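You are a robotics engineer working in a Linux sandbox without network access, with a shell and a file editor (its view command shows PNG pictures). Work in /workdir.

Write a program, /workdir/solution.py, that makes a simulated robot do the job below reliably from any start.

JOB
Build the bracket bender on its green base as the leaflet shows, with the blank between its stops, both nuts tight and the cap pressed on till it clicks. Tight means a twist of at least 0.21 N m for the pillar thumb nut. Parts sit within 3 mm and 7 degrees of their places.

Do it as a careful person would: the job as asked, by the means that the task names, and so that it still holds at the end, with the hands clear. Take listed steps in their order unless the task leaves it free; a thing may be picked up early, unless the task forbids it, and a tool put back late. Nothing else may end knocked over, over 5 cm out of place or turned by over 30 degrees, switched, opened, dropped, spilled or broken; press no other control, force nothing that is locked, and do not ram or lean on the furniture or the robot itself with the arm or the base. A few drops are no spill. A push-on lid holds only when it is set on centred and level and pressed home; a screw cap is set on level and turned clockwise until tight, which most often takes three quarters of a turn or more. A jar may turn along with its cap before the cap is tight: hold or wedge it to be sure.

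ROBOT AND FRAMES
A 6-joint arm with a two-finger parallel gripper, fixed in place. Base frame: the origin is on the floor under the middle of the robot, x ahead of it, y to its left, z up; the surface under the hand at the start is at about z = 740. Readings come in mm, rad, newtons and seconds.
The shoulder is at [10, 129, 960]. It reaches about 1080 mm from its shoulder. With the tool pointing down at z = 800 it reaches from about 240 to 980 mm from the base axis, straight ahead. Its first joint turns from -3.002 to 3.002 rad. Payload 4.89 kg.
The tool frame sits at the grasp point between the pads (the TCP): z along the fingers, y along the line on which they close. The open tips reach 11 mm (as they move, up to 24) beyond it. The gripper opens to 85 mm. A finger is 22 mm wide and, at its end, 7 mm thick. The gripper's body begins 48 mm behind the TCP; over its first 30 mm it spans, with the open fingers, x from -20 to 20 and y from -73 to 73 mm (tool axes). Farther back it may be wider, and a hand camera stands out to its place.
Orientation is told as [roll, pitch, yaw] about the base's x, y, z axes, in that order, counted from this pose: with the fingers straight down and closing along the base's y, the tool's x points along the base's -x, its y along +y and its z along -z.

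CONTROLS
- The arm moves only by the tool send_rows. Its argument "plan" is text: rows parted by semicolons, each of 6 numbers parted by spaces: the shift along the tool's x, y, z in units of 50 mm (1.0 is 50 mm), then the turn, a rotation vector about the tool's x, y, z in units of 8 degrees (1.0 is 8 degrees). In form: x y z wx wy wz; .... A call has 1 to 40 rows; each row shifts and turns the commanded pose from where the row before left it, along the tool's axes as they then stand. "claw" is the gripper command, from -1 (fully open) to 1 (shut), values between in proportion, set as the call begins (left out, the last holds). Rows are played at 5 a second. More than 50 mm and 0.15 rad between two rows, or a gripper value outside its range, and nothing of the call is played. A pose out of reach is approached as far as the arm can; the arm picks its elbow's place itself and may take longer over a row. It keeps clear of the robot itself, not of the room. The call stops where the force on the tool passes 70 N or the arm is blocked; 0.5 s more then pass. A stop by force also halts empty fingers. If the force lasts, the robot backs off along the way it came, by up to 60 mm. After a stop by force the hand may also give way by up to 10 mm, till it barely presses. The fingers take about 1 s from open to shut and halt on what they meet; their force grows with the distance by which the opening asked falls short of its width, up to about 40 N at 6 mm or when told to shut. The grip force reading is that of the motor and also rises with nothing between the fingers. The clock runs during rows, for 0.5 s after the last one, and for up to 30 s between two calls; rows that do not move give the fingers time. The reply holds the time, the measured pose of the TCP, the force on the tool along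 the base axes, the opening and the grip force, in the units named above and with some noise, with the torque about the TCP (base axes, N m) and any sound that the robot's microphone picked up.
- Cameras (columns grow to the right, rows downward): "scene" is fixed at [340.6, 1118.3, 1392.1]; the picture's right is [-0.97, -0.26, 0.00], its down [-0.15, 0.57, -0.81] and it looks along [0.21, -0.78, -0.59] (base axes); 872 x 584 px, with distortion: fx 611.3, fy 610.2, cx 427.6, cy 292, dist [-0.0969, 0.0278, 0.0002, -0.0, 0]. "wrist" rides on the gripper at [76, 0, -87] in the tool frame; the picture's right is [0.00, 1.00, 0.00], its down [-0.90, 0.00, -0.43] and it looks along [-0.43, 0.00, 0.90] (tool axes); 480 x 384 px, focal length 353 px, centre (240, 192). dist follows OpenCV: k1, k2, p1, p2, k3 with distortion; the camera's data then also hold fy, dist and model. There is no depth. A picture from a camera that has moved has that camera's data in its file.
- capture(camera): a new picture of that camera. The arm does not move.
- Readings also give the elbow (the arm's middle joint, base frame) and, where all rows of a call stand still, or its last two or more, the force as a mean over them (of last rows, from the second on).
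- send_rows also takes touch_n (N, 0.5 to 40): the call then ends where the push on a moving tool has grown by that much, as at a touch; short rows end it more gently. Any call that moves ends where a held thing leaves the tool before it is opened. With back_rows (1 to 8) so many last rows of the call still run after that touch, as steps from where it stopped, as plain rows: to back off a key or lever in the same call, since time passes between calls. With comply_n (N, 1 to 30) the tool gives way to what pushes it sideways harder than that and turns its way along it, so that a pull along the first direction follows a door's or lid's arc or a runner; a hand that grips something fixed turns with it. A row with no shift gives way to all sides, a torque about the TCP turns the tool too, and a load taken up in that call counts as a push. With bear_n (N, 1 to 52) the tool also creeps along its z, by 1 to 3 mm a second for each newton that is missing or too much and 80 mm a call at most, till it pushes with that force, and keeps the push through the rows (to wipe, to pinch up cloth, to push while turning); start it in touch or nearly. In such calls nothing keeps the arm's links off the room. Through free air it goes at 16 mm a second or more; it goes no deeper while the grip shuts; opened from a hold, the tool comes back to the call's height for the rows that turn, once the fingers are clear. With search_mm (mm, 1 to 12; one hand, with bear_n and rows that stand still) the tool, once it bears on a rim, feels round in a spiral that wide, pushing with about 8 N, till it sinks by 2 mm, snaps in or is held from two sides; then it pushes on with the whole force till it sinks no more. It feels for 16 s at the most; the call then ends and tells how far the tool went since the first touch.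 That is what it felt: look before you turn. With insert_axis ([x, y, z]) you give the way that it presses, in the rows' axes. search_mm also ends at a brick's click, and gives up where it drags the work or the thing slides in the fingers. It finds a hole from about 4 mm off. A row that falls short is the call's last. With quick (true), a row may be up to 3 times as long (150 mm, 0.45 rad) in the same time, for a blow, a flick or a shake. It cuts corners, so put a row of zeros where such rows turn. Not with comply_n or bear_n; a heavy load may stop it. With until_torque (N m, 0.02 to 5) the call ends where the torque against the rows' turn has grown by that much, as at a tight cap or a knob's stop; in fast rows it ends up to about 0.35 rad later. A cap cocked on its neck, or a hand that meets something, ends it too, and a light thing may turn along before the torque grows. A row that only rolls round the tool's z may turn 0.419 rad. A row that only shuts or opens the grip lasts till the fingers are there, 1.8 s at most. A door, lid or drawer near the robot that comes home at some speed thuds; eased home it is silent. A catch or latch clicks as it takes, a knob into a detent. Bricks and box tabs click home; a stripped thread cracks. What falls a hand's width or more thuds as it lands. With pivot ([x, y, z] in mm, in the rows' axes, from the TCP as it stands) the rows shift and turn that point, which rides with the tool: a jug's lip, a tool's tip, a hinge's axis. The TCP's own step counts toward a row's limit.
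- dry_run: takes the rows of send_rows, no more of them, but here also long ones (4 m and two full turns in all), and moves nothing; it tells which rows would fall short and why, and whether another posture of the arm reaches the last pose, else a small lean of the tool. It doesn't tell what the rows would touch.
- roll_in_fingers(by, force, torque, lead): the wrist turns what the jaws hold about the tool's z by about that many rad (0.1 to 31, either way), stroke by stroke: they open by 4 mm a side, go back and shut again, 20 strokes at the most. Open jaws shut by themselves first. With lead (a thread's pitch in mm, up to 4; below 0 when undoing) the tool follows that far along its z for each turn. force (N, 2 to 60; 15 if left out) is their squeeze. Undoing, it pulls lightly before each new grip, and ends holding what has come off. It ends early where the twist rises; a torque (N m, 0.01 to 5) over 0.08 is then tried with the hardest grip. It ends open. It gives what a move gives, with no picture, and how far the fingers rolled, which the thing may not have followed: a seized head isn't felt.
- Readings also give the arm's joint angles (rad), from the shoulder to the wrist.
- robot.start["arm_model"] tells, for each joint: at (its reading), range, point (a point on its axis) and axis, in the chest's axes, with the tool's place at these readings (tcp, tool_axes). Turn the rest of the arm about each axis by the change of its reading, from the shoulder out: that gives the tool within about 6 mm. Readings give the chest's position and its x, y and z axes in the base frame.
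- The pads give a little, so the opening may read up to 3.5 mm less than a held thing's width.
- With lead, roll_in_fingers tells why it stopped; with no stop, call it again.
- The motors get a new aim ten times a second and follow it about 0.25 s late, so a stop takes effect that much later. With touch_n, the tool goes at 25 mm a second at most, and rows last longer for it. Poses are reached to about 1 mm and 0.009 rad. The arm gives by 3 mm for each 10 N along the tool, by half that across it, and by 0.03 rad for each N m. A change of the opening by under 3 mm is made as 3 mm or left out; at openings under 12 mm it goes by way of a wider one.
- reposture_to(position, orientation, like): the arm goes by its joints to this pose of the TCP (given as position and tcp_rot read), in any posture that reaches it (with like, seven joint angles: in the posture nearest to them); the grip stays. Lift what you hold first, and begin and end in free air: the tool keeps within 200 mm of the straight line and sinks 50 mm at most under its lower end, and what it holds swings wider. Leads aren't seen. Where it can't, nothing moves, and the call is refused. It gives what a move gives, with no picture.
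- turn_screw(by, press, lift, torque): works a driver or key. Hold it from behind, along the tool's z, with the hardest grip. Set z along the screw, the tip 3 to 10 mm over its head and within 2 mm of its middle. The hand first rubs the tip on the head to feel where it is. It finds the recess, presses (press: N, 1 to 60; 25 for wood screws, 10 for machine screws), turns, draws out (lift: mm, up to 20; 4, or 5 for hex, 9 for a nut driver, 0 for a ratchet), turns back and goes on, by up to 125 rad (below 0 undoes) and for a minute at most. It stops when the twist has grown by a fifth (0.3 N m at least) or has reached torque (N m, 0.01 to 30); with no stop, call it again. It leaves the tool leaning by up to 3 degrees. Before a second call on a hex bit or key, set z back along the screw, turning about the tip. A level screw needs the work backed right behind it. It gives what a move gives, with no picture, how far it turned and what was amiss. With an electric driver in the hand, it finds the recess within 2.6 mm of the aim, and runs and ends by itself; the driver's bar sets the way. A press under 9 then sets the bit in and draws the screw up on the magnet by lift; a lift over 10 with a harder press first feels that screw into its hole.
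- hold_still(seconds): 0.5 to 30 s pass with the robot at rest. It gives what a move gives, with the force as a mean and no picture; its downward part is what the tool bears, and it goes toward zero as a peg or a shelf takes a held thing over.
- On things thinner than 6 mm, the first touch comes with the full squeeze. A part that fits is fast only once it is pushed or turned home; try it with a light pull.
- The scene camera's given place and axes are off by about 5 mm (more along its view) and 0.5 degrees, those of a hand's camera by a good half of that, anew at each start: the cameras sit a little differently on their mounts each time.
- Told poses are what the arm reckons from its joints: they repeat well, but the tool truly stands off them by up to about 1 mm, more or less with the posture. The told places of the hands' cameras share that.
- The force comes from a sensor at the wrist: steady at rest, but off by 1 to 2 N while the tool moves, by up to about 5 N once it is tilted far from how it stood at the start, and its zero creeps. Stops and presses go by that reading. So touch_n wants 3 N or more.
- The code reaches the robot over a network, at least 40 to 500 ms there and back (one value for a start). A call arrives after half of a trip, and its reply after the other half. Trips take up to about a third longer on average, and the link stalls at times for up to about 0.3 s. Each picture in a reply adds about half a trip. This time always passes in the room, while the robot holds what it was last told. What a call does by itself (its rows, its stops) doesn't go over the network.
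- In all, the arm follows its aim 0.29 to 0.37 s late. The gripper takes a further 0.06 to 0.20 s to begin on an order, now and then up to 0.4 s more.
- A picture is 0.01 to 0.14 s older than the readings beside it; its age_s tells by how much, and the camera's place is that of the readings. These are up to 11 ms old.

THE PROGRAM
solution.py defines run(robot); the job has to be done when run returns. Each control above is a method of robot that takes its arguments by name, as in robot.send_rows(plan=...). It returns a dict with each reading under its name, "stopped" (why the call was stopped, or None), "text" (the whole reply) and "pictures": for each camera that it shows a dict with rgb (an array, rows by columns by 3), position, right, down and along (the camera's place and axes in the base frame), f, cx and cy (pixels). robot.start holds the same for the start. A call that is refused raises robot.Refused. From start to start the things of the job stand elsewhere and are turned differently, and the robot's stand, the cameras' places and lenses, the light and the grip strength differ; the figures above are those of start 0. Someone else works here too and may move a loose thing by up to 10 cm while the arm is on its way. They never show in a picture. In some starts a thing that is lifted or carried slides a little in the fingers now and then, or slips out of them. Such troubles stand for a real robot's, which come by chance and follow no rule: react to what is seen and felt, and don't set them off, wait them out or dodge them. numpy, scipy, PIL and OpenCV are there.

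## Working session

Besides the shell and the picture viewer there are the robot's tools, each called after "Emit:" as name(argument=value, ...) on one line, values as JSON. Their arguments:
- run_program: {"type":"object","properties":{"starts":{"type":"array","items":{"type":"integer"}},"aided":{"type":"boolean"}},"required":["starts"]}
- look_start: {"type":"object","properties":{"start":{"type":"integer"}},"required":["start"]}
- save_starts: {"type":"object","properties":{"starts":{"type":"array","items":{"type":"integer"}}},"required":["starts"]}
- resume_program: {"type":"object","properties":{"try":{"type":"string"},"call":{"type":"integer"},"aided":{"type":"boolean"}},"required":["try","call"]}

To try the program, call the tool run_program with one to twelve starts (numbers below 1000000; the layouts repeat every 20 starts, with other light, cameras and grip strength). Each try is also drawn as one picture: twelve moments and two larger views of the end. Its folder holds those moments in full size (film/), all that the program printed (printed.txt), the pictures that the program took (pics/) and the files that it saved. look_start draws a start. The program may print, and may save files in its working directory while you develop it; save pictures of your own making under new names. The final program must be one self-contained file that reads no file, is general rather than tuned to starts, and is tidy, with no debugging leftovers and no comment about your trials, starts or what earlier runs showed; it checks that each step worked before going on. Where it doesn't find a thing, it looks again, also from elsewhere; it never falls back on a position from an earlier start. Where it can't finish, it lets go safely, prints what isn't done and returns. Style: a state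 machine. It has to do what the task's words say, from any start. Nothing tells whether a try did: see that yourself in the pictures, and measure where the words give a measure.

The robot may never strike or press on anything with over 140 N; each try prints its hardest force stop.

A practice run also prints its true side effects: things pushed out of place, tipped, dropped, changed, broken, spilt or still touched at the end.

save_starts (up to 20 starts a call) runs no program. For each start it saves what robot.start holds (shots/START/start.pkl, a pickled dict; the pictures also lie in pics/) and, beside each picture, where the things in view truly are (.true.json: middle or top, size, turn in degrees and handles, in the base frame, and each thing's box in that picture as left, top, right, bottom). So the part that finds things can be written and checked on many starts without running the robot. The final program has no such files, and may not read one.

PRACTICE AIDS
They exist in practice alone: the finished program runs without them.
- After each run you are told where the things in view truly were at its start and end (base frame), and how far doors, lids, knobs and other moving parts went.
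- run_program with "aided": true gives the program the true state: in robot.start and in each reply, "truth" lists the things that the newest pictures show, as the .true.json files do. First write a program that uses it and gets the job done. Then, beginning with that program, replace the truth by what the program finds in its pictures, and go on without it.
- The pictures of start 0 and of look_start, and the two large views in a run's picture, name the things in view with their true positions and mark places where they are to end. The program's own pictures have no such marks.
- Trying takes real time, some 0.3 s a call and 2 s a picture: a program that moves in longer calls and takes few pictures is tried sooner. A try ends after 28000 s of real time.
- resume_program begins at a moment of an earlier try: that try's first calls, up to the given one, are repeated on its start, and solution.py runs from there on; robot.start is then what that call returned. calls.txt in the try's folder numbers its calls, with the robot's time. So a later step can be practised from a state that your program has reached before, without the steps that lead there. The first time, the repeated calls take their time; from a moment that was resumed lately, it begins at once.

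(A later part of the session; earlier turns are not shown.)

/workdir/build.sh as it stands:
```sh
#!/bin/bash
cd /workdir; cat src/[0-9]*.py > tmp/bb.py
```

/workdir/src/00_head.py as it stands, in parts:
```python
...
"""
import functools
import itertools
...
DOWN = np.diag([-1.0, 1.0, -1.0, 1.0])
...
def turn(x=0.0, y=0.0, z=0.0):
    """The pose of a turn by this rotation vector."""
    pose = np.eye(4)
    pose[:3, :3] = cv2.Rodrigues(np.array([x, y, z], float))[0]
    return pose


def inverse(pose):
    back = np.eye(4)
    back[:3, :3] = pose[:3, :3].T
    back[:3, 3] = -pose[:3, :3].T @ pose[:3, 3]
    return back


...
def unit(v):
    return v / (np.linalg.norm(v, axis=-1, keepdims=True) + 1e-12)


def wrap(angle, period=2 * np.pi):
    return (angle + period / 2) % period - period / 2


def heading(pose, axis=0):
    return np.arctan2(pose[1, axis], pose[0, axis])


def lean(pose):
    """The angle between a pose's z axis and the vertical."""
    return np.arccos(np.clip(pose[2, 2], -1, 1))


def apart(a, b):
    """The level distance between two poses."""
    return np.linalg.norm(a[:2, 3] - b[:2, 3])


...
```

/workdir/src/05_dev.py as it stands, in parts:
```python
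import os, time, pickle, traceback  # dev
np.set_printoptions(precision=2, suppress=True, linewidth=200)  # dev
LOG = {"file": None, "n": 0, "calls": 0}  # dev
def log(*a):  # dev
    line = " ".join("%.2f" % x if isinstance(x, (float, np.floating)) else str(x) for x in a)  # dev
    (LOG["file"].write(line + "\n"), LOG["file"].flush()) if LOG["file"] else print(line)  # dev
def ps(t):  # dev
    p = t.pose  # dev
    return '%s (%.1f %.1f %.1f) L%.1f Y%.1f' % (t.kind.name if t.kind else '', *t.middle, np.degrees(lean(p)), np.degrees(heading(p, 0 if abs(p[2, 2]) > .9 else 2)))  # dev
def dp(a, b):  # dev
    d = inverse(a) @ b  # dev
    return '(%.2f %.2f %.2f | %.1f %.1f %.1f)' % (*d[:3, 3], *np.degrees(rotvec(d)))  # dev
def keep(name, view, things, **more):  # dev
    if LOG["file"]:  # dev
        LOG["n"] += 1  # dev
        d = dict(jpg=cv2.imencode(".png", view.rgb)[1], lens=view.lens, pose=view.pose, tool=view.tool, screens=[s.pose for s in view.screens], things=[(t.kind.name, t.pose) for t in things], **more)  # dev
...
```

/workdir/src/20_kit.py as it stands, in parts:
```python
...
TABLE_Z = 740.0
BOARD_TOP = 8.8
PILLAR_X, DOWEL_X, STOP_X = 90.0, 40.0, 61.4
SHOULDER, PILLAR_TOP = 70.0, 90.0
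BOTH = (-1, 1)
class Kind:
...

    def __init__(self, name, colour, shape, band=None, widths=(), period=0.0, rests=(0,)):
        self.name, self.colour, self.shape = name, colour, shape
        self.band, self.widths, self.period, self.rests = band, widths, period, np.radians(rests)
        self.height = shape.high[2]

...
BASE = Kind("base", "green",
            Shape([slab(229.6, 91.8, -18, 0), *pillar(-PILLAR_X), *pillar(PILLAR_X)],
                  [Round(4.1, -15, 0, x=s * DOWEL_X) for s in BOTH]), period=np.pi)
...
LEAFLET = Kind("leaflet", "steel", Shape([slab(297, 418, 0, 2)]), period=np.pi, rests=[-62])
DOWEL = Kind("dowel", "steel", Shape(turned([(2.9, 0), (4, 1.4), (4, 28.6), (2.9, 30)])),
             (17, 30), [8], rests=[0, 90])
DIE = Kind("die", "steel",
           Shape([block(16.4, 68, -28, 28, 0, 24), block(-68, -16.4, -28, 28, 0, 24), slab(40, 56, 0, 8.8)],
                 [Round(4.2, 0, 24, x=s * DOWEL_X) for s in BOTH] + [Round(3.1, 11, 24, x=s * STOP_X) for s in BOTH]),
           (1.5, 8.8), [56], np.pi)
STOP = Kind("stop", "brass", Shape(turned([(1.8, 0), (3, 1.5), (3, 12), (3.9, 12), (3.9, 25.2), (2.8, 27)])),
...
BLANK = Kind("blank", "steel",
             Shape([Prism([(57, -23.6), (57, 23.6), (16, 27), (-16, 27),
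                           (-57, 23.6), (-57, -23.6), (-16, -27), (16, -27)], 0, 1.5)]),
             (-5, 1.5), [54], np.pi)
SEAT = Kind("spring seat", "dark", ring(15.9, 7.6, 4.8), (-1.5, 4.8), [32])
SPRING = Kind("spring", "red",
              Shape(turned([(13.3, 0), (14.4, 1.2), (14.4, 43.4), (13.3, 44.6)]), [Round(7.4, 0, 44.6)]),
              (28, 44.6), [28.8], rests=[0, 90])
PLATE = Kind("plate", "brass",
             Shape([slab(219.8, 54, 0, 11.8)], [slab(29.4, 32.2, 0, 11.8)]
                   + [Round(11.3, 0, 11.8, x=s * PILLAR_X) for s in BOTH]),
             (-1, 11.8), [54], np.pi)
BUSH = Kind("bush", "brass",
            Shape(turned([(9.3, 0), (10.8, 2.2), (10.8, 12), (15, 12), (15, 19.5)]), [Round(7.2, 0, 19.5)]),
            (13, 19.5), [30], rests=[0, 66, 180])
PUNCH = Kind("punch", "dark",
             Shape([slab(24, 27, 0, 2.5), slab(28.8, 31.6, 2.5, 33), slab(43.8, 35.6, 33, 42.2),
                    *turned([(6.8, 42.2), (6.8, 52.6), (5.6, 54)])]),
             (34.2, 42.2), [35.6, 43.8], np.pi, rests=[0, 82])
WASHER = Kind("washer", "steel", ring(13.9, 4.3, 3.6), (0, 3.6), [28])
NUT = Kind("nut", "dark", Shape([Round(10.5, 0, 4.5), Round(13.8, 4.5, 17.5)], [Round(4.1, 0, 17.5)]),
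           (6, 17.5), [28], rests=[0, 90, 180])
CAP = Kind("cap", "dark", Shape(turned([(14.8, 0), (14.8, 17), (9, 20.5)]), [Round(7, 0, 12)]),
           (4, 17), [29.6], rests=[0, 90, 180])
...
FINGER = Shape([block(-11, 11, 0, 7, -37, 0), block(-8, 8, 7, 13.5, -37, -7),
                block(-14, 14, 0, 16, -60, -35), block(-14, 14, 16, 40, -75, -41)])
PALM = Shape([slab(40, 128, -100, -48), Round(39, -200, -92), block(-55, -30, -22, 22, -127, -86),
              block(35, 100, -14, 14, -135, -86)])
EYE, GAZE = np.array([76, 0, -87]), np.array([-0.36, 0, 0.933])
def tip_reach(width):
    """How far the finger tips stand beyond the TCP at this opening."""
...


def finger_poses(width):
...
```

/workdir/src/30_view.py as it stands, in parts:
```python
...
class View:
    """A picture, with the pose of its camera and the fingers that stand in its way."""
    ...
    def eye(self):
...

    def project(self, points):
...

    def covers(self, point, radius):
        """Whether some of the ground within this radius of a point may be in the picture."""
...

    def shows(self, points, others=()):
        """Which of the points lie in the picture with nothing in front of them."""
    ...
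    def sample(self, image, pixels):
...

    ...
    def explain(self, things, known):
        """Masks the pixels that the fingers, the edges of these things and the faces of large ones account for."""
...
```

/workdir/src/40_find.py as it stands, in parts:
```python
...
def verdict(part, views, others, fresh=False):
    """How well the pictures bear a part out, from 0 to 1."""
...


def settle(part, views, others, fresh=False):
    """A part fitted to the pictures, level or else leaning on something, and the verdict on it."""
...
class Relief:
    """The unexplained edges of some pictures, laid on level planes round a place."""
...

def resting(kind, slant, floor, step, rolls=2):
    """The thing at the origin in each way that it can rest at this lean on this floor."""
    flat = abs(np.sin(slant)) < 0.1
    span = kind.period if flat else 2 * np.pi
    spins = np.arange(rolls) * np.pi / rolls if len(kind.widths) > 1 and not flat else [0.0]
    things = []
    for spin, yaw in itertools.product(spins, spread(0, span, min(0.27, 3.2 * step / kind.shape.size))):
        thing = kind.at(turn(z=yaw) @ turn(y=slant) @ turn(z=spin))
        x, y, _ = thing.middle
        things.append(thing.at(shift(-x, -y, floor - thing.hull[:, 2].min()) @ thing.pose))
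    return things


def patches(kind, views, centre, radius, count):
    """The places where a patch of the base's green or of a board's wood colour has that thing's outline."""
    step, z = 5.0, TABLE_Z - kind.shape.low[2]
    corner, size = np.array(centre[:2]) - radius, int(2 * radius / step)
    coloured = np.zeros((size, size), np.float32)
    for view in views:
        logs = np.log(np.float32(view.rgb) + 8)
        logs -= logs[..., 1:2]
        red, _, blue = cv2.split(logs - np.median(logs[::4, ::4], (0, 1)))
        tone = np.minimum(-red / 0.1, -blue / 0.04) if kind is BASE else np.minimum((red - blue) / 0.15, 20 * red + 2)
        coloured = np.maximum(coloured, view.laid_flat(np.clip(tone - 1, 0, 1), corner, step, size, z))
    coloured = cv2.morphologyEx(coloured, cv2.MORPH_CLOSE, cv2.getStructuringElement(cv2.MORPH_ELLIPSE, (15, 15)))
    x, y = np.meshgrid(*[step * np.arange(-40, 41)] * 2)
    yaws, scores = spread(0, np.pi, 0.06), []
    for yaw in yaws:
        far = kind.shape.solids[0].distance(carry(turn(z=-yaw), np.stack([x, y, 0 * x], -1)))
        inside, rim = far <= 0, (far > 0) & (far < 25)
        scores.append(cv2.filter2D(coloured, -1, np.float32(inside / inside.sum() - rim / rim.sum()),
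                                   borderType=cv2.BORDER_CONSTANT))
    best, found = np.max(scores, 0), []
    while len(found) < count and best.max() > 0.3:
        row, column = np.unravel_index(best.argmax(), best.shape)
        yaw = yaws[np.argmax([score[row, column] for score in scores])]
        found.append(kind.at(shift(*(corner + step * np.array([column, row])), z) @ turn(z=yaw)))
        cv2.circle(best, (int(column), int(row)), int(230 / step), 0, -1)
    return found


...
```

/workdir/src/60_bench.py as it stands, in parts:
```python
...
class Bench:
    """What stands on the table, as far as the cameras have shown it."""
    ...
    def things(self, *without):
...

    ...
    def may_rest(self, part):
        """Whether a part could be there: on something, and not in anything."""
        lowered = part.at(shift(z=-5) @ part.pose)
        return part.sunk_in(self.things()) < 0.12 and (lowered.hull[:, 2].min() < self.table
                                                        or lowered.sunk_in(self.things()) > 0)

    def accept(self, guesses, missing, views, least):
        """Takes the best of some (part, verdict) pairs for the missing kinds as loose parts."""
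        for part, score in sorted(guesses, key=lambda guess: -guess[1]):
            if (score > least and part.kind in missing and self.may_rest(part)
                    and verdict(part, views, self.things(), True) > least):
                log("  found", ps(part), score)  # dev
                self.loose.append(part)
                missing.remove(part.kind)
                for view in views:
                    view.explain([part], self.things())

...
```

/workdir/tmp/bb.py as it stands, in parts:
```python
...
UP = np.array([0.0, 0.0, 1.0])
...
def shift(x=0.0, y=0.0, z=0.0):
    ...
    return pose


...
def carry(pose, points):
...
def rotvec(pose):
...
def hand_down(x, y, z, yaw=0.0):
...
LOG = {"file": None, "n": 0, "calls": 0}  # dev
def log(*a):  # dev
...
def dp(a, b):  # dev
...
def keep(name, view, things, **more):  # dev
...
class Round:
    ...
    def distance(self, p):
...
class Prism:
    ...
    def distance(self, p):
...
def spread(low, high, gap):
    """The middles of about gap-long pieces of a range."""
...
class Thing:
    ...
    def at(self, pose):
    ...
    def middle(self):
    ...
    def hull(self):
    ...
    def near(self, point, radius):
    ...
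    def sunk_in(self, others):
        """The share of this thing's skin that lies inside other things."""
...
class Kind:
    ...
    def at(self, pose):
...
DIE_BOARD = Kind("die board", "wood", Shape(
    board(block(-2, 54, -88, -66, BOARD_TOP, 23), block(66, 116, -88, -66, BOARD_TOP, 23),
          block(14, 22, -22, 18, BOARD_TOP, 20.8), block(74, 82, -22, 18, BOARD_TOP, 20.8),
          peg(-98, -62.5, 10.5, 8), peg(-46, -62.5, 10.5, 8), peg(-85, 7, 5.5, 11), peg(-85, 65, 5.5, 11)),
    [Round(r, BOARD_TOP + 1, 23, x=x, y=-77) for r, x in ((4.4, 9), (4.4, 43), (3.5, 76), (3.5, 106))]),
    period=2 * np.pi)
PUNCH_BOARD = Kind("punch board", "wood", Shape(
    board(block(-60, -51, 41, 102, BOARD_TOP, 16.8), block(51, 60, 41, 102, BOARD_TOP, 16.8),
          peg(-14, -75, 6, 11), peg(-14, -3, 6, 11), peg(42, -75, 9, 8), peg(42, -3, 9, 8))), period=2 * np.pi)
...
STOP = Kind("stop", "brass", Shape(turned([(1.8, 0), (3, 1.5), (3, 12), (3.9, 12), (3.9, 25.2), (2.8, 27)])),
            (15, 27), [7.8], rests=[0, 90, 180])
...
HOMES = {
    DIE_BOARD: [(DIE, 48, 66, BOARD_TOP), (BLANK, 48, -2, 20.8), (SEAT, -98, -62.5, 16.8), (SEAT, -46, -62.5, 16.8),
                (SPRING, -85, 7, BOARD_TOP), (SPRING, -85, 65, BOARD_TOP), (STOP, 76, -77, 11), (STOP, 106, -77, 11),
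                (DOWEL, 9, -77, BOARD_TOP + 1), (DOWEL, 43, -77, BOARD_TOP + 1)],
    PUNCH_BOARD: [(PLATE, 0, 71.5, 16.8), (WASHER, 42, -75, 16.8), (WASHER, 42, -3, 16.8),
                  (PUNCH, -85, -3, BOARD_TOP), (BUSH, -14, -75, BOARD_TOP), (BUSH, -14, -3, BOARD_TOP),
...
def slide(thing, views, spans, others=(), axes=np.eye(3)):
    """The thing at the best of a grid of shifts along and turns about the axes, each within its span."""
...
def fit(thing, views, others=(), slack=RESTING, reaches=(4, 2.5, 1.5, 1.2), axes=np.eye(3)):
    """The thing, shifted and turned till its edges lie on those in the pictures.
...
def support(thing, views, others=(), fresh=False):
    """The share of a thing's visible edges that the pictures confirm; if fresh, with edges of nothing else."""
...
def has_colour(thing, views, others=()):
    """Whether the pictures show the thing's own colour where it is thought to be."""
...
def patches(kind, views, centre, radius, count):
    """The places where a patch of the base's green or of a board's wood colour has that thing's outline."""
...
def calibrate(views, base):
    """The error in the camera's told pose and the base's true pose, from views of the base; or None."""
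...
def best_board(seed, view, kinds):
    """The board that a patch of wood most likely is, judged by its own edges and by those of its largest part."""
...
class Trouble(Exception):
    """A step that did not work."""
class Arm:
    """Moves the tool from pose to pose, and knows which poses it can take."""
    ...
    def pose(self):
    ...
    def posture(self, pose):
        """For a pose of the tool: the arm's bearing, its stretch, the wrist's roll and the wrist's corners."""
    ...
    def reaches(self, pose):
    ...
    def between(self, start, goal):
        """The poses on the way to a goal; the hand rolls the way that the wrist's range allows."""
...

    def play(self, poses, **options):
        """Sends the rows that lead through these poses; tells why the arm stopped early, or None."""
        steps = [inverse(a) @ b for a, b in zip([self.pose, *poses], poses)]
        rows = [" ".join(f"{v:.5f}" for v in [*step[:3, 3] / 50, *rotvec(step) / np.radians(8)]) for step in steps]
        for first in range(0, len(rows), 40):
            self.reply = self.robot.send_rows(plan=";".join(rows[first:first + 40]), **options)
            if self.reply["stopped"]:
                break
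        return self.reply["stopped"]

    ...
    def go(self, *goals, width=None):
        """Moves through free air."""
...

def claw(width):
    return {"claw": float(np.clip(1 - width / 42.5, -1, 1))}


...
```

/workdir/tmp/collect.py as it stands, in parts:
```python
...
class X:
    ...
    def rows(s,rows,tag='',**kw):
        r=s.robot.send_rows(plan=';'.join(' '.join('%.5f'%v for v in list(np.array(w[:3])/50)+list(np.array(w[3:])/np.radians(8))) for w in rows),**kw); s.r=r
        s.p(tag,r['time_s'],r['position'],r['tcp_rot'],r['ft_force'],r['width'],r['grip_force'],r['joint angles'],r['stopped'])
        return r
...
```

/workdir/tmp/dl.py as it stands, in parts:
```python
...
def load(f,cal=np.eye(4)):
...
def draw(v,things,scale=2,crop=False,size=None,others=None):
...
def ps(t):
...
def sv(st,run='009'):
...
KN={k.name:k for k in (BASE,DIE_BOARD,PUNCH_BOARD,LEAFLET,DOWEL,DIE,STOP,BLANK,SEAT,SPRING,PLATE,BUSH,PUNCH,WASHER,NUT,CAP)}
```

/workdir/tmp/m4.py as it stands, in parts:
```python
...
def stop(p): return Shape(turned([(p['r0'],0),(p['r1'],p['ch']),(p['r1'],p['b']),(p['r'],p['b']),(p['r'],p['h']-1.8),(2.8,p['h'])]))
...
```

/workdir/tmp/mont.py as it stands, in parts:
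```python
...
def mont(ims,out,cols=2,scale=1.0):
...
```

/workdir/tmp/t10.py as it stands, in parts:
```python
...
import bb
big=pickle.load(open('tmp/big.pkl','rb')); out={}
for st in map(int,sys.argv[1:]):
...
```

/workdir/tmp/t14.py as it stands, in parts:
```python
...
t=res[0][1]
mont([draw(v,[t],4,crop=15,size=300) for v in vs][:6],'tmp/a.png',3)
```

```bash
cd /workdir; python3 - <<'E'
s=open('src/60_bench.py').read()
a=s.index('        lowered = part.at('); b=s.index('    def accept')
s=s[:a]+'''        under = part.hull - 3 * UP
        return part.sunk_in(self.things()) < 0.12 and (under[:, 2].min() < self.table or any(
            thing.distance(under).min() < 1 for thing in self.things() if thing.near(part.middle, part.shape.size + 4)))

'''+s[b:]
open('src/60_bench.py','w').write(s)
E
./build.sh; for l in 16 19; do grep -A17 "^== $l " tmp/survey.txt | grep -E 'stop|dowel'; done
cat > tmp/t16.py <<'E'
from dl import *
big=pickle.load(open('tmp/big.pkl','rb')); ims=[]
for st in (56,59):
    V,base,d=sv(st); b=Bench(None); b.base=base; b.table=base.pose[2,3]-18; *b.boards,b.leaflet=[KN[n].at(p) for n,p in big[st]]
    k=[x.kind for x in b.boards].index(DIE_BOARD); B=b.boards[k]; vs=[v for v in V['parts%d'%k]+V['cal'][:3] if v.covers(B.middle,240)]
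    for v in vs: v.explain(b.things(),b.things())
    for kind,*h in HOMES[DIE_BOARD]:
        if kind is STOP:
            g=fit(kind.at(B.pose@shift(*h)),vs,b.things()); print(ps(g),support(g,vs,b.things()),support(g,vs,b.things(),True),has_colour(g,vs,b.things()))
            skin=carry(g.pose,g.shape.skin)
            for v in vs:
                p=skin[v.shows(skin,[g,*b.things()])]
                if len(p): s=v.sample(v.rgb,v.project(p))[:,0]; l=np.log(s+8.); print('   ',np.median(s,0),np.median(l-l[:,1:2],0)); ims.append(draw(v,[g],4,crop=15,size=160))
mont(ims[:12],'tmp/a.png',6)
E
python3 tmp/t16.py
```

```text
    steel dowel [561.0, 518.0, 755.0] [8.0, 8.0, 30.0] -85.0 0 [740.0, 770.0]
    blank stop [524.0, 574.0, 763.0] [8.0, 8.0, 27.0] -90.0 0 [750.0, 777.0]
    steel dowel [618.0, 676.0, 764.0] [8.0, 8.0, 30.0] 175.0 0 [749.0, 779.0]
    blank stop [553.0, 534.0, 753.0] [8.0, 8.0, 27.0] -170.0 90 [749.0, 757.0]
    steel dowel [505.0, 720.0, 755.0] [8.0, 8.0, 30.0] -47.0 0 [740.0, 770.0]
    blank stop [574.0, 524.0, 763.0] [8.0, 8.0, 27.0] -90.0 0 [750.0, 777.0]
    steel dowel [674.0, 656.0, 764.0] [8.0, 8.0, 30.0] 86.0 0 [749.0, 779.0]
    blank stop [574.0, 494.0, 763.0] [8.0, 8.0, 27.0] -90.0 0 [750.0, 777.0]
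stop (523.3 574.8 763.6) lean 0.3 yaw -88.2 0.5440887284532556 0.37840472932691005 True
    [182. 138.  64.] [ 0.27  0.   -0.89]
    [166. 107.  47.] [ 0.38  0.   -0.64]
    [212. 176. 145.] [ 0.18  0.   -0.23]
stop (522.8 544.9 763.3) lean 0.2 yaw -90.3 0.31280030435531264 0.11150410988316475 False
    [200. 156. 113.] [ 0.25  0.   -0.33]
    [218. 178. 147.] [ 0.19  0.   -0.18]
stop (571.8 523.3 764.4) lean 0.3 yaw -89.0 0.47379955546158503 0.41865852765044576 True
    [189.5 132.   64. ] [ 0.33  0.   -0.9 ]
    [181. 133.  53.] [ 0.3   0.   -0.99]
stop (571.8 493.4 764.3) lean 0.3 yaw -89.7 0.44944080149583143 0.13339835077545498 True
    [187.5 134.5  62. ] [ 0.32  0.   -0.94]
```

```bash
cd /workdir; cat > src/60_bench.py <<'E'

# ---------------------------------------------------------------- the bench

@functools.cache
def hand_points(width):
    """Points on the hand in the tool frame, and the room that each of them is to be given."""
    points = np.vstack([carry(pose, FINGER.hull) for pose in finger_poses(width)] + [PALM.hull])
    back = tip_reach(width) - points[:, 2]
    cell = np.select([back < 25, back < 70], [2.5, 6.0], 11.0)[:, None]
    kept = np.unique(np.c_[np.round(points / cell), cell], axis=0, return_index=True)[1]
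    return points[kept], np.clip(0.06 * (back[kept] - 15), 0, 8)


class Bench:
    """What stands on the table, as far as the cameras have shown it, and how the hand gets about in it."""

    def __init__(self, arm):
        self.arm, self.correction, self.table = arm, np.eye(4), TABLE_Z
        self.base, self.leaflet, self.boards, self.loose, self.built = None, None, [], [], []
        self.load = None  # the part in the hand, with its pose in the tool frame

    def things(self, *without):
        every = [self.base, self.leaflet, *self.boards, *self.loose, *self.built]
        return [thing for thing in every if thing is not None and thing not in without]

    def carried(self):
        """The part in the hand, where it is now."""
        return self.load.at(self.arm.pose @ self.load.pose)

    def backward(self):
        """The level heading that leads from the robot's side of the base to the leaflet's."""
        x, y, _ = self.base.middle - self.arm.shoulder
        along = self.boards[0].middle - self.boards[1].middle
        return np.arctan2(y, x) + wrap(np.arctan2(along[0], -along[1]) - np.arctan2(y, x), np.pi)

    def allows(self, tool):
        """Whether the arm reaches this pose with its wrist clear of the things and of the room round them."""
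        if not self.arm.reaches(tool):
            return False
        corners = self.arm.posture(tool)[3]
        spanned = np.vstack([self.arm.shoulder, *(thing.hull[::7] for thing in self.things())])
        outline = cv2.convexHull(np.float32(spanned[:, :2]))
        return (corners[:, 2].min() > self.table + 130
                and all(cv2.pointPolygonTest(outline, (x, y), True) > -150 for x, y, _ in corners)
                and (self.leaflet is None or self.leaflet.distance(corners).min() > 80))

    def room(self, tool, width, *without):
        """The least gap between the hand and the things, counted up to 10 mm."""
        points, wanted = hand_points(round(width))
        points = carry(tool, points)
        gap = min(10.0, (points[:, 2] - self.table - wanted).min())
        for thing in self.things(*without):
            if thing.near(tool[:3, 3], 230):
                local = carry(inverse(thing.pose), points)
                close = ((local > thing.shape.low - 25) & (local < thing.shape.high + 25)).all(1)
                if close.any():
                    gap = min(gap, (thing.shape.distance(local[close]) - wanted[close]).min()
                              - (6 if thing.kind is LEAFLET else 0))
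        return gap

    def stations(self, start, goal, width):
        """The two poses over a start and a goal between which the hand and its load pass over everything."""
        hanging = 30 if self.load is None else 30 + self.load.shape.size
        for height in self.table + 18 + PILLAR_TOP + 15 + hanging * (1 if self.load is None else 0.9) + np.arange(0, 260, 40):
            ends = [shift(z=max(0, height - pose[2, 3])) @ pose for pose in (start, goal)]
            if all(self.room(pose, width) > 4 for pose in self.arm.between(*ends)):
                break
        return ends

    def travel(self, goal, width=None):
        """Takes the tool to a pose over the top of the things; the fingers take a new opening on the way."""
        start, end = self.stations(self.arm.pose, goal, max(self.arm.width, width or 0))
        if width is not None and start[2, 3] > self.arm.pose[2, 3] + 5:
            self.arm.go(start, exact=False)
        self.arm.go(start, end, goal, width=width)

    def picture(self, camera="wrist"):
        picture = self.arm.robot.capture(camera=camera)["pictures"][camera]
        return View(picture, self.arm.pose, self.arm.width, self.correction if camera == "wrist" else np.eye(4))

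    def look(self, point, distance, yaw=None, swing=(0, 0)):
        """A picture of a point from about this far; the hand leans or turns more where it has to."""
        outward = unit(np.append((point - self.arm.shoulder)[:2], 0))
        yaws = ([] if yaw is None else [yaw]) + [np.arctan2(outward[1], outward[0])]
        for further, extra, yaw in itertools.product((0, 40, 80, 140), (0, 0.25, 0.5, 0.75), yaws):
            tool = turn(*np.cross(outward, UP) * extra) @ turn(*swing) @ turn(z=yaw) @ DOWN
            tool = shift(*point - carry(tool, EYE + (distance + further) * GAZE)) @ tool
            if self.allows(tool) and self.room(tool, 85) > 9 and self.room(shift(z=-15) @ tool, 85) > 0:
                self.travel(tool, width=85)
                return self.picture()
        raise Trouble("there is no place to look from")

    def see_base(self, base):
        """Takes a better pose for the base, and for all that is built on it."""
        change = base.pose @ inverse(self.base.pose)
        for thing in [self.base, *self.built]:
            thing.pose = change @ thing.pose

    def may_rest(self, part):
        """Whether a part could be there: on something, and not in anything."""
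        under = part.hull - 3 * UP
        return part.sunk_in(self.things()) < 0.12 and (under[:, 2].min() < self.table or any(
            thing.distance(under).min() < 1 for thing in self.things() if thing.near(part.middle, part.shape.size + 4)))

    def accept(self, guesses, missing, views, least):
        """Takes the best of some (part, verdict) pairs for the missing kinds as loose parts."""
        for part, score in sorted(guesses, key=lambda guess: -guess[1]):
            if (score > least and part.kind in missing and self.may_rest(part)
                    and verdict(part, views, self.things(), True) > least):
                log("  found", ps(part), score)  # dev
                self.loose.append(part)
                missing.remove(part.kind)
                for view in views:
                    view.explain([part], self.things())

    def search(self, missing, expected, views, centre, radius, least):
        """Looks in these pictures for parts of the missing kinds, first where they are expected, then all round.

        Parts with a verdict over the least become loose parts. Returns the doubtful ones, the likeliest first.
        """
        views = [view for view in views if view.covers(centre, radius)]
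        for view in views:
            view.explain(self.things(), self.things())
        guesses = [settle(part, views, self.things(), True) for part in expected if part.kind in missing]
        self.accept(guesses, missing, views, least)
        for step, rolls in ((1.0, 2), (1.7, 6)):
            relief = Relief(views, centre, radius, step)
            for kind, floor in itertools.product(dict.fromkeys(missing), (0, BOARD_TOP)):
                for slant in kind.rests if step == 1 or kind.shape.size > 15 else ():
                    peaks = relief.peaks(resting(kind, slant, self.table + floor, step, rolls))
                    likely = (part for part in peaks if self.may_rest(part) and has_colour(part, views))
                    guesses += [settle(part, views, self.things(), True) for part in itertools.islice(likely, 3)]
            self.accept(guesses, missing, views, least)
        log("  doubtful", [(round(float(s), 2), ps(g)) for g, s in sorted(guesses, key=lambda p: -p[1]) if g.kind in missing and self.may_rest(g)][:4]) if missing else 0  # dev
        return [part for part, score in sorted(guesses, key=lambda guess: -guess[1]) if score > 0.25]

    def scan(self, centre, missing, expected, twist=0.0):
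        """Takes pictures round a place to find parts of the missing kinds, with a closer look at doubtful ones."""
        yaw = self.backward()
        frame = shift(*centre[:2], self.table + 10) @ turn(z=yaw + twist)
        views = [self.look(carry(frame, [x, y, 0]), 290, yaw + twist)
                 for x, y in ((-70, -80), (50, -80), (50, 80), (-70, 80))]
        [keep("scan", v, self.things()) for v in views]  # dev
        visited = []
        for part in self.search(missing, expected, views, frame[:3, 3], 240, 0.58):
            if (part.kind in missing and len(visited) < 8 and self.may_rest(part)
                    and all(apart(part.pose, pose) > 20 for pose in visited)):
                visited.append(part.pose)
                close = [self.look(part.middle, 185, yaw + twist + side) for side in (-0.9, 0.9)]
                log(" close look at", ps(part))  # dev
                [keep("close", v, self.things() + [part]) for v in close]  # dev
                self.search(missing, [part], close, part.middle, 60, 0.46)
E
cat > src/70_grips.py <<'E'

# ---------------------------------------------------------------- grips

Step = collections.namedtuple("Step", "kind on x z entry")
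"""A part's place: along the thing that locates it, and over the base's top; entry: the height at which it is guided."""

STEPS = [Step(kind, on, side * x, z, entry) for kind, on, x, z, entry in (
    (DOWEL, BASE, DOWEL_X, -15, 0), (DIE, BASE, 0, 0, 15), (STOP, DIE, STOP_X, 12, 24), (BLANK, DIE, 0, 24, 39),
    (SEAT, BASE, PILLAR_X, 0, 90), (SPRING, BASE, PILLAR_X, 4.9, 90), (PLATE, BASE, 0, 49.5, 90),
    (BUSH, BASE, PILLAR_X, 49.5, 90), (PUNCH, PLATE, 0, 28.5, 61.5), (WASHER, BASE, PILLAR_X, 70, 90),
    (NUT, BASE, PILLAR_X, 73.6, 90), (CAP, PUNCH, 0, 70.8, 82.5)) for side in (BOTH if x else [0])]

Grip = collections.namedtuple("Grip", "tool width opening room")
GAP = 0.8  # the least room for a finger


def spins(kind):
    return np.arange(0, 2 * np.pi - 0.01, kind.period or np.pi / 12)


def between_pads(frame, tool, width):
    """The heights on a part's axis that lie between the pads."""
    heights = np.arange(-40, 90, 0.25)
    x, _, z = carry(inverse(tool) @ frame, np.outer(heights, UP)).T
    return heights[(abs(x) < 11) & (z < tip_reach(width)) & (z > tip_reach(width) - 37)]


def holds(kind, frame, tool, width):
    """Whether enough of a part lies between the pads."""
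    low, high = max(kind.band[0], 0), kind.band[1]
    heights = between_pads(frame, tool, width)
    return 0.25 * ((heights >= low) & (heights <= high)).sum() >= min(4.5, 0.45 * (high - low))


def raw_grips(part, tilt):
    """Tool poses that hold a part near its top, at this angle to its axis; each with its frame and width."""
    kind, floor = part.kind, part.hull[:, 2].min()
    ends = [np.eye(4)] + ([shift(z=kind.height) @ turn(y=np.pi)] if kind in EITHER_WAY_UP else [])
    for pose in (part.pose @ end for end in ends):
        if kind.period:
            sides = [(k * np.pi / 2, kind.widths[k % 2]) for k in range(4) if k % 2 < len(kind.widths)]
        else:
            sides = [(np.arctan2(pose[2, 1], pose[2, 0]) + spin, kind.widths[0]) for spin in spins(kind)]
        for (spin, width), offset in itertools.product(sides, kind.offsets):
            frame = pose @ turn(z=spin) @ shift(x=offset)
            tool = frame @ turn(y=tilt) @ DOWN @ shift(z=min(8, width / 2) - tip_reach(width))
            if lean(tool @ DOWN) > 1.1 or abs(tool[2, 1]) > (0.65 if kind.period or not tilt else 0.1):
                continue
            corners = carry(tool, [[x, y * (width / 2 + 9), tip_reach(width)] for x in (-11, 11) for y in BOTH])
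            if abs(frame[2, 2]) < 0.7:
                tool = shift(z=max(0, floor - kind.band[1] * frame[2, 2] * 0.8 + GAP - corners[:, 2].min())) @ tool
            heights = between_pads(frame, tool, width)
            if len(heights):
                start = max(kind.band[0], kind.band[1] - np.ptp(heights))
                yield shift(*frame[:3, 2] * (start - heights[0])) @ tool, frame, width, pose


class Planner:
    """Chooses how to take a part and how to put it down."""

    def __init__(self, bench):
        self.bench, self.arm = bench, bench.arm

    def merit(self, tool, room):
        return min(room, 4) - 0.4 * abs(self.arm.posture(tool)[2]) - 2 * abs(tool[2, 1])

    def grips(self, part, tilt):
        """The grips at this angle to a part's axis for which there is room, the best first; each with its load."""
        found = []
        for tool, frame, width, pose in raw_grips(part, tilt):
            if not self.bench.allows(tool):
                continue
            for opening in np.minimum(width + np.array([14, 9, 5]), 85):
                lifted = tool
                for _ in range(3):
                    room = min(self.bench.room(lifted, w, part) for w in (width, opening))
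                    if room < GAP - 0.05:
                        lifted = shift(z=GAP - room) @ lifted
                above = [lifted @ shift(z=-back) for back in (12, 30, 60)]
                if (room >= GAP - 0.05 and holds(part.kind, frame, lifted, width) and self.bench.allows(above[-1])
                        and all(self.bench.room(pose, opening, part) > GAP for pose in above)):
                    room = self.bench.room(above[0], opening, part) + min(room, 2)
                    merit = self.merit(lifted, room) + 0.2 * (opening - width) - 0.5 * (lifted - tool)[2, 3]
                    found.append((merit, Grip(lifted, width, opening, room), part.at(inverse(lifted) @ pose)))
                    break
        return [pair[1:] for pair in sorted(found, key=lambda entry: -entry[0])]

    def landing(self, load, width, goals, spare=0.0):
        """The best tool pose that puts a load on one of the goals, and how far above that the hand has to stop."""
        found = []
        for goal in goals:
            tool = goal @ inverse(load.pose)
            if lean(tool @ DOWN) > 1.1 or not self.bench.allows(tool) or not self.bench.allows(shift(z=110) @ tool):
                continue
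            short = 0.0
            while short <= spare:
                room = min(self.bench.room(shift(z=short) @ tool, w) for w in (width, width + 7))
                if room >= 0.45:
                    above = min(self.bench.room(shift(z=short + up) @ tool, width + 7) for up in (10, 25, 50, 100))
                    if above >= 0.45:
                        found.append((self.merit(tool, room + above) - short, tool, short))
                    break
                short += max(0.5, 0.5 - room)
        return max(found, key=lambda entry: entry[0])[1:] if found else None

    def places(self, step):
        """The poses in which a step's part is in its place."""
        base = self.bench.base.pose
        guide = next((thing.pose for thing in self.bench.built if thing.kind is step.on), base)
        x, y, _ = carry(inverse(base) @ guide, [step.x, 0, 0])
        place = base @ shift(x, y, step.z) @ turn(z=wrap(heading(guide) - heading(base), np.pi))
        return [place @ turn(z=spin) for spin in spins(step.kind)]

    def fitting(self, load, width, step):
        """The landing that puts a load in its place; the hand may let go early where the part is guided."""
        return self.landing(load, width, self.places(step), min(step.entry - step.z - 5, 28))

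    def parking(self, load, width, slant):
        """The landing that puts a load on free table in front of the base, resting at this lean."""
        frame = shift(*self.bench.base.middle[:2], self.bench.table) @ turn(z=self.bench.backward())
        spots = [carry(frame, [-x, y, 0]) for x in (190, 230) for y in (0, -60, 60, -120, 120)]
        for spot in sorted(spots, key=lambda p: -min(90, *(thing.distance(p + 5 * UP) for thing in self.bench.things()))):
            rests = [shift(*spot[:2]) @ turn(z=yaw) @ rest.pose for yaw in np.arange(0, 6.2, np.pi / 6)
                     for rest in laid(load.kind, slant, self.bench.table, np.arange(4) * np.pi / 2)]
            landing = self.landing(load, width, [rest for rest in rests if abs((rest @ inverse(load.pose))[2, 1]) < 0.05])
            if landing:
                return landing

    def plan(self, part, step, direct=True):
        """A grip and its load, and the lean at which the part is to be parked first, or None if it needn't be."""
        choices = [(None, tilt) for tilt in (TILTS if part.kind in FITTED_ASLANT else [0]) if direct]
        choices += [(0.0, tilt) for tilt in TILTS]
        choices += [(slant, slant + tilt) for slant in part.kind.rests if 1 < slant < 2 for tilt in TILTS]
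        for slant, tilt in choices:
            for grip, load in itertools.chain(*(self.grips(part, side * tilt)[:4] for side in (BOTH if tilt else [0]))):
                landing = self.fitting(load, grip.width, step) if slant is None else self.parking(load, grip.width, slant)
                if landing and (not tilt or self.arm.can(grip.tool, landing[0])):
                    log("  plan", ps(part), "tilt", np.degrees(tilt), "slant", slant, "open", grip.opening, "room", grip.room, "lean", np.degrees(lean(grip.tool @ DOWN)), "short", landing[1], "load", load.pose[:3, 3])  # dev
                    return grip, load, slant
        raise Trouble(f"there is no room to grip the {part.kind.name}")


TILTS = np.radians([0, 15, 25, 35, 45, 55])
EITHER_WAY_UP = (DOWEL, SEAT, SPRING, WASHER)
FITTED_ASLANT = (DOWEL, STOP, SPRING)
E
python3 - <<'E'
def sub(f,a,b,n=1):
    s=open(f).read(); assert a in s,(f,a); open(f,'w').write(s.replace(a,b,n))
sub('/workdir/src/00_head.py','import functools','import collections\nimport functools')
sub('/workdir/src/20_kit.py','period=0.0, rests=(0,)):','period=0.0, rests=(0,), offsets=(0,)):')
sub('/workdir/src/20_kit.py','        self.height = shape.high[2]','        self.offsets, self.height = offsets, shape.high[2]')
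sub('/workdir/src/20_kit.py','(1.5, 8.8), [56], np.pi)','(9, 24), [56], np.pi, offsets=(-28, 28))')
s=open('/workdir/src/40_find.py').read()
a=s.index('def resting('); b=s.index('def patches')
s=s[:a]+'''def laid(kind, slant, floor, rolls):
    """The thing over the origin, resting on a floor at this lean, after each of these turns about its axis."""
    for roll in rolls:
        thing = kind.at(turn(y=slant) @ turn(z=roll))
        x, y, _ = thing.middle
        yield thing.at(shift(-x, -y, floor - thing.hull[:, 2].min()) @ thing.pose)


def resting(kind, slant, floor, step, rolls):
    """The thing over the origin in each way that it can rest at this lean on this floor."""
    flat = abs(np.sin(slant)) < 0.1
    yaws = spread(0, kind.period if flat else 2 * np.pi, min(0.27, 3.2 * step / kind.shape.size))
    rolls = np.arange(rolls) * np.pi / rolls if kind.period and not flat else [0.0]
    return [thing.at(turn(z=yaw) @ thing.pose) for thing in laid(kind, slant, floor, rolls) for yaw in yaws]


'''+s[b:]
open('/workdir/src/40_find.py','w').write(s)
E
```

```text
(no output)
```

```bash
cd /workdir; python3 - <<'E'
def sub(f,a,b,n=1):
    s=open(f).read(); assert a in s,(f,a); open(f,'w').write(s.replace(a,b,n))
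f='src/70_grips.py'
s=open(f).read(); a=s.index('            frame = pose @ turn(z=spin) @ shift(x=offset)'); b=s.index('class Planner')
s=s[:a]+'''            frame = pose @ turn(z=spin) @ shift(x=offset)
            tool = (frame @ shift(z=np.mean(kind.band)) @ turn(y=tilt) @ DOWN
                    @ shift(z=min(8, width / 2) - tip_reach(width)))
            if lean(tool @ DOWN) > 1.1 or abs(tool[2, 1]) > 0.65:
                continue
            if abs(frame[2, 2]) < 0.7:
                corners = carry(tool, [[x, y * (width / 2 + 10), tip_reach(width)] for x in (-11, 11) for y in BOTH])
                tool = shift(z=max(0, floor + GAP - corners[:, 2].min())) @ tool
            heights = between_pads(frame, tool, width)
            if len(heights):
                start = max(kind.band[0], kind.band[1] - np.ptp(heights))
                yield shift(*frame[:3, 2] * (start - heights[0])) @ tool, frame, width, pose if kind.period else frame


'''+s[b:]
s=s.replace("- 2 * abs(tool[2, 1])","- 8 * abs(tool[2, 1])")
s=s.replace("choices += [(slant, slant + tilt) for slant in part.kind.rests if 1 < slant < 2 for tilt in TILTS]","choices += [(slant, tilt) for slant in part.kind.rests if 1 < slant < 2 for tilt in slant + SWINGS]")
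s=s.replace("TILTS = np.radians([0, 15, 25, 35, 45, 55])","TILTS = np.radians([0, 15, 25, 35, 45, 55])\nSWINGS = np.radians([0, -15, 15, -30, 30, 45])")
open(f,'w').write(s)
f='src/50_arm.py'
s=open(f).read(); a=s.index('    def play('); b=s.index('def claw')
s=s[:a]+'''    def rows(self, poses):
        steps = [inverse(a) @ b for a, b in zip([self.pose, *poses], poses)]
        return [" ".join(f"{v:.5f}" for v in [*step[:3, 3] / 50, *rotvec(step) / np.radians(8)]) for step in steps]

    def route(self, goals):
        poses = [self.pose]
        for goal in goals:
            poses += self.between(poses[-1], goal)
        return poses[1:]

    def can(self, *goals):
        """Whether a dry run takes the tool down to each of these poses in turn."""
        poses = self.route([shift(z=up) @ goal for goal in goals for up in (120, 0, 120)])
        reply = self.robot.dry_run(plan=";".join(self.rows(poses[::-(1 + len(poses) // 40)][::-1])))
        log("  dry", reply["text"][:150]) if reply["would fall short"] else 0  # dev
        return not reply["would fall short"]

    def play(self, poses, **options):
        """Sends the rows that lead through these poses; tells why the arm stopped early, or None."""
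        rows = self.rows(poses)
        for first in range(0, len(rows), 40):
            self.reply = self.robot.send_rows(plan=";".join(rows[first:first + 40]), **options)
            if self.reply["stopped"]:
                break
        return self.reply["stopped"]

    def go(self, *goals, width=None, exact=True):
        """Moves through free air. An exact move ends with a step long enough for the motors to take up its aim."""
        poses = self.route(goals) + ([shift(z=3) @ goals[-1] @ turn(z=0.03)] + [goals[-1]] * 4 if exact else [])
        stopped = self.play(poses, **({} if width is None else claw(width)))
        miss = inverse(self.pose) @ goals[-1]
        if stopped or np.linalg.norm(miss[:3, 3]) > 4 or np.linalg.norm(rotvec(miss)) > 0.04:
            raise Trouble(f"the arm did not arrive ({stopped or 'out of reach'})")

    def creep(self, start, goal, force, slow=6.0, **options):
        """Moves along a line, slowly over its last part; tells whether a touch of this force ended the move."""
        line = goal[:3, 3] - start[:3, 3]
        length = np.linalg.norm(line)
        slow = min(slow, length)
        left = np.r_[np.linspace(length, slow, 1 + int(np.ceil((length - slow) / 15)))[1:],
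                     np.linspace(slow, 0, 1 + max(1, int(slow / 1.6)))[1:]]
        return bool(self.play([shift(*-unit(line) * s) @ goal for s in left], touch_n=force, **options))

    def set_width(self, width):
        self.play([self.pose], **claw(width))


'''+s[b:]
open(f,'w').write(s)
E
cat > src/80_build.py <<'E'

# ---------------------------------------------------------------- the job

class Builder:
    """The state machine. Each state does one thing, checks it and returns the next state."""

    def __init__(self, robot):
        self.robot, self.arm = robot, Arm(robot)
        self.bench = Bench(self.arm)
        self.planner = Planner(self.bench)
        self.todo, self.troubles = list(STEPS), 0
        self.part = self.grip = self.load = self.slant = self.landing = None

    @property
    def step(self):
        return self.todo[0]

    def run(self):
        state = self.find_base
        while state:
            log("%s t=%.0f cpu=%.0f call=%d" % (state.__name__.upper(), self.arm.reply["time_s"], time.process_time(), LOG["calls"]), *([self.step.kind.name, self.step.x] if self.todo else []))  # dev
            snapshot(self, state)  # dev
            try:
                state = state()
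            except (Trouble, self.robot.Refused) as trouble:
                print(f"{state.__name__}: {trouble}")
                log("TROUBLE", trouble)  # dev
                self.troubles += 1
                state = self.recover if self.troubles < 1 and state != self.give_up else None

    # Getting to know the bench

    def find_base(self):
        bench = self.bench
        if self.troubles:
            self.arm.go(turn(z=0.4 * (-1) ** self.troubles) @ hand_down(420, 0, TABLE_Z + 420))
        views = [bench.picture("scene"), bench.picture()]
        seeds = patches(BASE, views, (500, 150), 750, 1)
        bench.boards = patches(DIE_BOARD, views, seeds[0].middle, 520, 2) if seeds else []
        if len(bench.boards) < 2:
            raise Trouble("the base and the two boards are not in sight")
        bench.base = seeds[0]
        view = bench.look(bench.base.pose[:3, 3], 440)
        for seed in patches(BASE, [view], bench.base.middle, 250, 1):
            bench.base = fit(slide(seed, [view], (16, 16, 0, 0, 0, 0.08)), [view], slack=(20, 20, 5, 0.02, 0.02, 0.5))
        if support(bench.base, [view]) < 0.4:
            raise Trouble("the green patch is not the base")
        return self.find_boards

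    def find_boards(self):
        bench, kinds = self.bench, [DIE_BOARD, PUNCH_BOARD]
        views = [bench.look(board.pose[:3, 3], 440) for board in bench.boards]
        for number, view in enumerate(views):
            seeds = patches(DIE_BOARD, [view], bench.boards[number].middle, 260, 1)
            score, board = best_board(seeds[0], view, kinds) if seeds else (0, None)
            log("  board", ps(board), score)  # dev
            if score < 0.5:
                raise Trouble("a patch of wood is not one of the boards")
            bench.boards[number] = board
            kinds.remove(board.kind)
        return self.find_leaflet

    def find_leaflet(self):
        bench, back = self.bench, self.bench.backward()
        ahead = np.array([np.cos(back), np.sin(back), 0])
        bench.leaflet = next(laid(LEAFLET, LEAFLET.rests[0], bench.table + 2, [0]))
        upright = bench.leaflet.pose
        bench.leaflet.pose = shift(*bench.base.middle[:2] + 220 * ahead[:2]) @ turn(z=back) @ upright
        view = bench.look(bench.leaflet.middle, 480, back, 0.25 * np.cross(ahead, UP)[:2])
        view.explain(bench.things(bench.leaflet), [])
        choices = [LEAFLET.at(turn(z=back + yaw) @ upright) for yaw in spread(-0.3, 0.3, 0.03)]
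        for seed in itertools.islice(Relief([view], bench.leaflet.middle, 400, 3.5).peaks(choices), 1):
            leaflet = fit(slide(seed, [view], (10, 10, 0, 0, 0, 0.04)), [view])
            log("  leaflet", ps(leaflet), support(leaflet, [view]), apart(leaflet.pose, bench.leaflet.pose))  # dev
            if support(leaflet, [view]) > 0.3 and apart(leaflet.pose, bench.leaflet.pose) < 120:
                bench.leaflet = leaflet
        return self.adjust_camera

    def adjust_camera(self):
        bench, back = self.bench, self.bench.backward()
        ahead, left = turn(z=back)[:2, :2].T
        views = [bench.look(bench.base.pose[:3, 3], distance, back + yaw, swing) for distance, yaw, swing in (
            (240, 0, (0, 0)), (240, 1.4, (0, 0)), (240, -1.4, (0, 0)), (240, 0, 0.4 * ahead), (240, 0, -0.4 * ahead),
            (240, 0, 0.35 * left), (340, 0, (0, 0)))]
        found = calibrate(views, bench.base)
        if found is None:
            raise Trouble("the base is not clear in the pictures")
        bench.correction, bench.base = found
        bench.table = bench.base.pose[2, 3] + BASE.shape.low[2]
        log("  base", ps(bench.base), bench.table)  # dev
        return self.find_parts

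    def find_parts(self):
        for board in self.bench.boards:
            self.bench.scan(board.middle, [home[0] for home in HOMES[board.kind]], [])
        return self.choose

    def missing(self):
        """The kinds of the parts that are still needed and whose places are not known."""
        kinds = collections.Counter(step.kind for step in self.todo)
        return list((kinds - collections.Counter(part.kind for part in self.bench.loose)).elements())

    # One part

    def choose(self):
        if not self.todo:
            return self.finish
        parts = [part for part in self.bench.loose if part.kind is self.step.kind]
        if not parts:
            raise Trouble(f"no {self.step.kind.name} is in sight")
        self.part = min(parts, key=lambda part: (round(lean(part.pose)), apart(part.pose, self.arm.pose)))
        self.grip, self.load, self.slant = self.planner.plan(self.part, self.step)
        return self.aim

    def aim(self):
        """Looks at the part from just over its grip, and moves the grip to where the part really is."""
        bench, part, grip = self.bench, self.part, self.grip
        bench.travel(grip.tool @ shift(z=-60), width=min(85, grip.opening + 30))
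        view, others = bench.picture(), bench.things(part)
        seen = fit(part, [view], others, slack=(5, 5, 0.05, 0.001, 0.001, 0.2))
        score = verdict(seen, [view], others)
        log("  aim", ps(seen), score, dp(part.pose, seen.pose))  # dev
        keep("aim", view, others + [seen])  # dev
        if score < 0.3:
            bench.loose.remove(part)
            raise Trouble(f"the {part.kind.name} is not where it was")
        change = seen.pose @ inverse(part.pose)
        self.grip, part.pose = grip._replace(tool=change @ grip.tool), seen.pose
        return self.take

    def take(self):
        arm, bench, part, grip = self.arm, self.bench, self.part, self.grip
        near = grip.tool @ shift(z=-min(55, 8 + 2 * part.shape.size))
        arm.go(near, width=grip.opening)
        if arm.creep(near, grip.tool, 6):
            raise Trouble(f"the fingers met something beside the {part.kind.name}")
        log("  at", dp(grip.tool, arm.pose), arm.width)  # dev
        pose = inverse(arm.pose) @ grip.tool @ self.load.pose
        arm.set_width(0)
        log("  shut", arm.width, arm.reply["grip_force"], arm.reply["ft_force"])  # dev
        if not -4 < arm.width - grip.width < 1.5:
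            raise Trouble(f"the fingers did not shut on the {part.kind.name}")
        bench.loose.remove(part)
        bench.load = self.load.at(shift(pose[0, 3] - self.load.pose[0, 3], 0, pose[2, 3] - self.load.pose[2, 3]) @ self.load.pose)
        here = arm.pose
        if arm.creep(here, shift(z=20) @ here, 30, slow=0):
            raise Trouble(f"the {part.kind.name} does not come up")
        log("  lifted", arm.width, arm.reply["ft_force"], arm.reply["ft_torque"])  # dev
        return self.bring if self.slant is None else self.park

    def check_load(self, view):
        """Fits the part in the hand to a picture."""
        bench, held = self.bench, self.bench.carried()
        seen = fit(held, [view], slack=(0.7, 0.3, 1.5, 0.01, 0.03, 0.02), axes=view.tool[:3, :3])
        log("  load", support(seen, [view]), dp(view.tool, view.tool @ inverse(view.tool) @ shift(*(seen.middle - held.middle)) @ view.tool), np.degrees(rotvec(inverse(view.tool) @ seen.pose @ inverse(held.pose) @ view.tool)), self.arm.width)  # dev
        keep("load", view, bench.things() + [seen])  # dev

    def bring(self):
        arm, bench, step = self.arm, self.bench, self.step
        tool, short = self.planner.fitting(bench.load, self.grip.width, step)
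        bench.travel(shift(z=step.entry - step.z + 15) @ tool)
        view = bench.picture()
        others = bench.built + [bench.carried()]
        base = fit(bench.base, [view], others, slack=(1, 1, 0.05, 0.0003, 0.0003, 0.004))
        log("  base", support(base, [view], others), dp(bench.base.pose, base.pose))  # dev
        bench.see_base(base)
        self.check_load(view)
        place = min(self.planner.places(step), key=lambda pose: abs(pose - tool @ bench.load.pose)[:3, :3].sum())
        self.landing = place @ inverse(bench.load.pose), short
        return self.insert

    def insert(self):
        arm, step = self.arm, self.step
        tool, short = self.landing
        depth = step.entry - step.z
        start = shift(z=depth + 3) @ tool
        arm.go(start)
        log("  start", dp(start, arm.pose))  # dev
        if step.kind is NUT or step.kind is CAP:
            return self.experiment
        touched = arm.creep(start, shift(z=depth - 5) @ tool, 14, slow=8)
        log("  entry", touched, (arm.pose - tool)[:3, 3], arm.reply["ft_force"])  # dev
        if not touched:
            touched = arm.creep(arm.pose, shift(z=short or -2.5) @ tool, 12)
        log("  bottom", touched, (arm.pose - tool)[:3, 3], short, arm.reply["ft_force"])  # dev
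        if (arm.pose - tool)[2, 3] > depth - 3:
            raise Trouble(f"the {step.kind.name} does not go in")
        return self.release

    def release(self):
        arm, bench = self.arm, self.bench
        arm.set_width(self.grip.width + 7)
        self.part, bench.load = bench.load.at(self.landing[0] @ bench.load.pose), None
        arm.go(arm.pose @ shift(z=-45), exact=False)
        return self.check

    def check(self):
        arm, bench, part = self.arm, self.bench, self.part
        arm.go(shift(z=15) @ arm.pose, width=min(85, self.grip.width + 40) if bench.room(shift(z=15) @ arm.pose, min(85, self.grip.width + 40)) > 3 else None)
        view, others = bench.picture(), bench.things()
        seen = fit(part, [view], others, slack=(0.5, 0.5, 3, 0.02, 0.02, 0.02))
        log("  check", support(seen, [view], others), dp(part.pose, seen.pose), (seen.middle - part.middle))  # dev
        keep("check", view, others + [seen])  # dev
        bench.built.append(part)
        self.todo.pop(0)
        return self.choose

    def park(self):
        raise Trouble("no parking yet")

    def experiment(self):
        raise Trouble("no nuts yet")

    def recover(self):
        return self.give_up

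    def give_up(self):
        return None

    def finish(self):
        return None


def run(robot):
    builder = restore(robot)  # dev
    if builder: return builder.resume()  # dev
    Builder(robot).run()
E
cat >> src/05_dev.py <<'E'
def snapshot(builder, state):  # dev
    pass  # dev
def restore(robot):  # dev
    LOG["file"] = open("log.txt", "w")  # dev
    for name in ("send_rows", "capture", "dry_run", "roll_in_fingers", "hold_still"):  # dev
        def counted(f=getattr(robot, name), **k):  # dev
            LOG["calls"] += 1  # dev
            return f(**k)  # dev
        setattr(robot, name, counted)  # dev
E
python3 - <<'E'
def sub(f,a,b,n=1):
    s=open(f).read(); assert a in s,(f,a); open(f,'w').write(s.replace(a,b,n))
f='/workdir/src/60_bench.py'
sub(f,'''        visited = []
''','''        for board in self.boards:
            if np.linalg.norm(board.middle - centre) < 200:
                board.pose = fit(board, views, self.loose, reaches=(5, 3, 2, 1.5)).pose
                expected = expected + [kind.at(board.pose @ shift(*home)) for kind, *home in HOMES[board.kind]]
        visited = []
''')
E
cat > build.sh <<'E'
#!/bin/bash
cd /workdir; cat src/[0-9]*.py > tmp/bb.py
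if [ "$1" = dev ]; then cp tmp/bb.py solution.py; fi
if [ "$1" = final ]; then grep -v '# dev$' tmp/bb.py | cat -s > tmp/final.py; fi
E
./build.sh dev; python3 -c "
import sys; sys.path.insert(0,'tmp'); import bb"; cat runs/009_start40/calls.txt | head -8; cat runs/009_start40/calls.txt | tail -3; ls runs/009_start40
```

```text
1 3.8 s send_rows
2 3.9 s capture
3 6.9 s send_rows
4 7.0 s capture
5 11.2 s send_rows
6 11.2 s capture
7 14.7 s send_rows
8 14.8 s capture
36 59.5 s capture
37 61.7 s send_rows
38 61.8 s capture
calls.txt
film
film.png
pics
printed.txt
solution.py
survey.pkl
```

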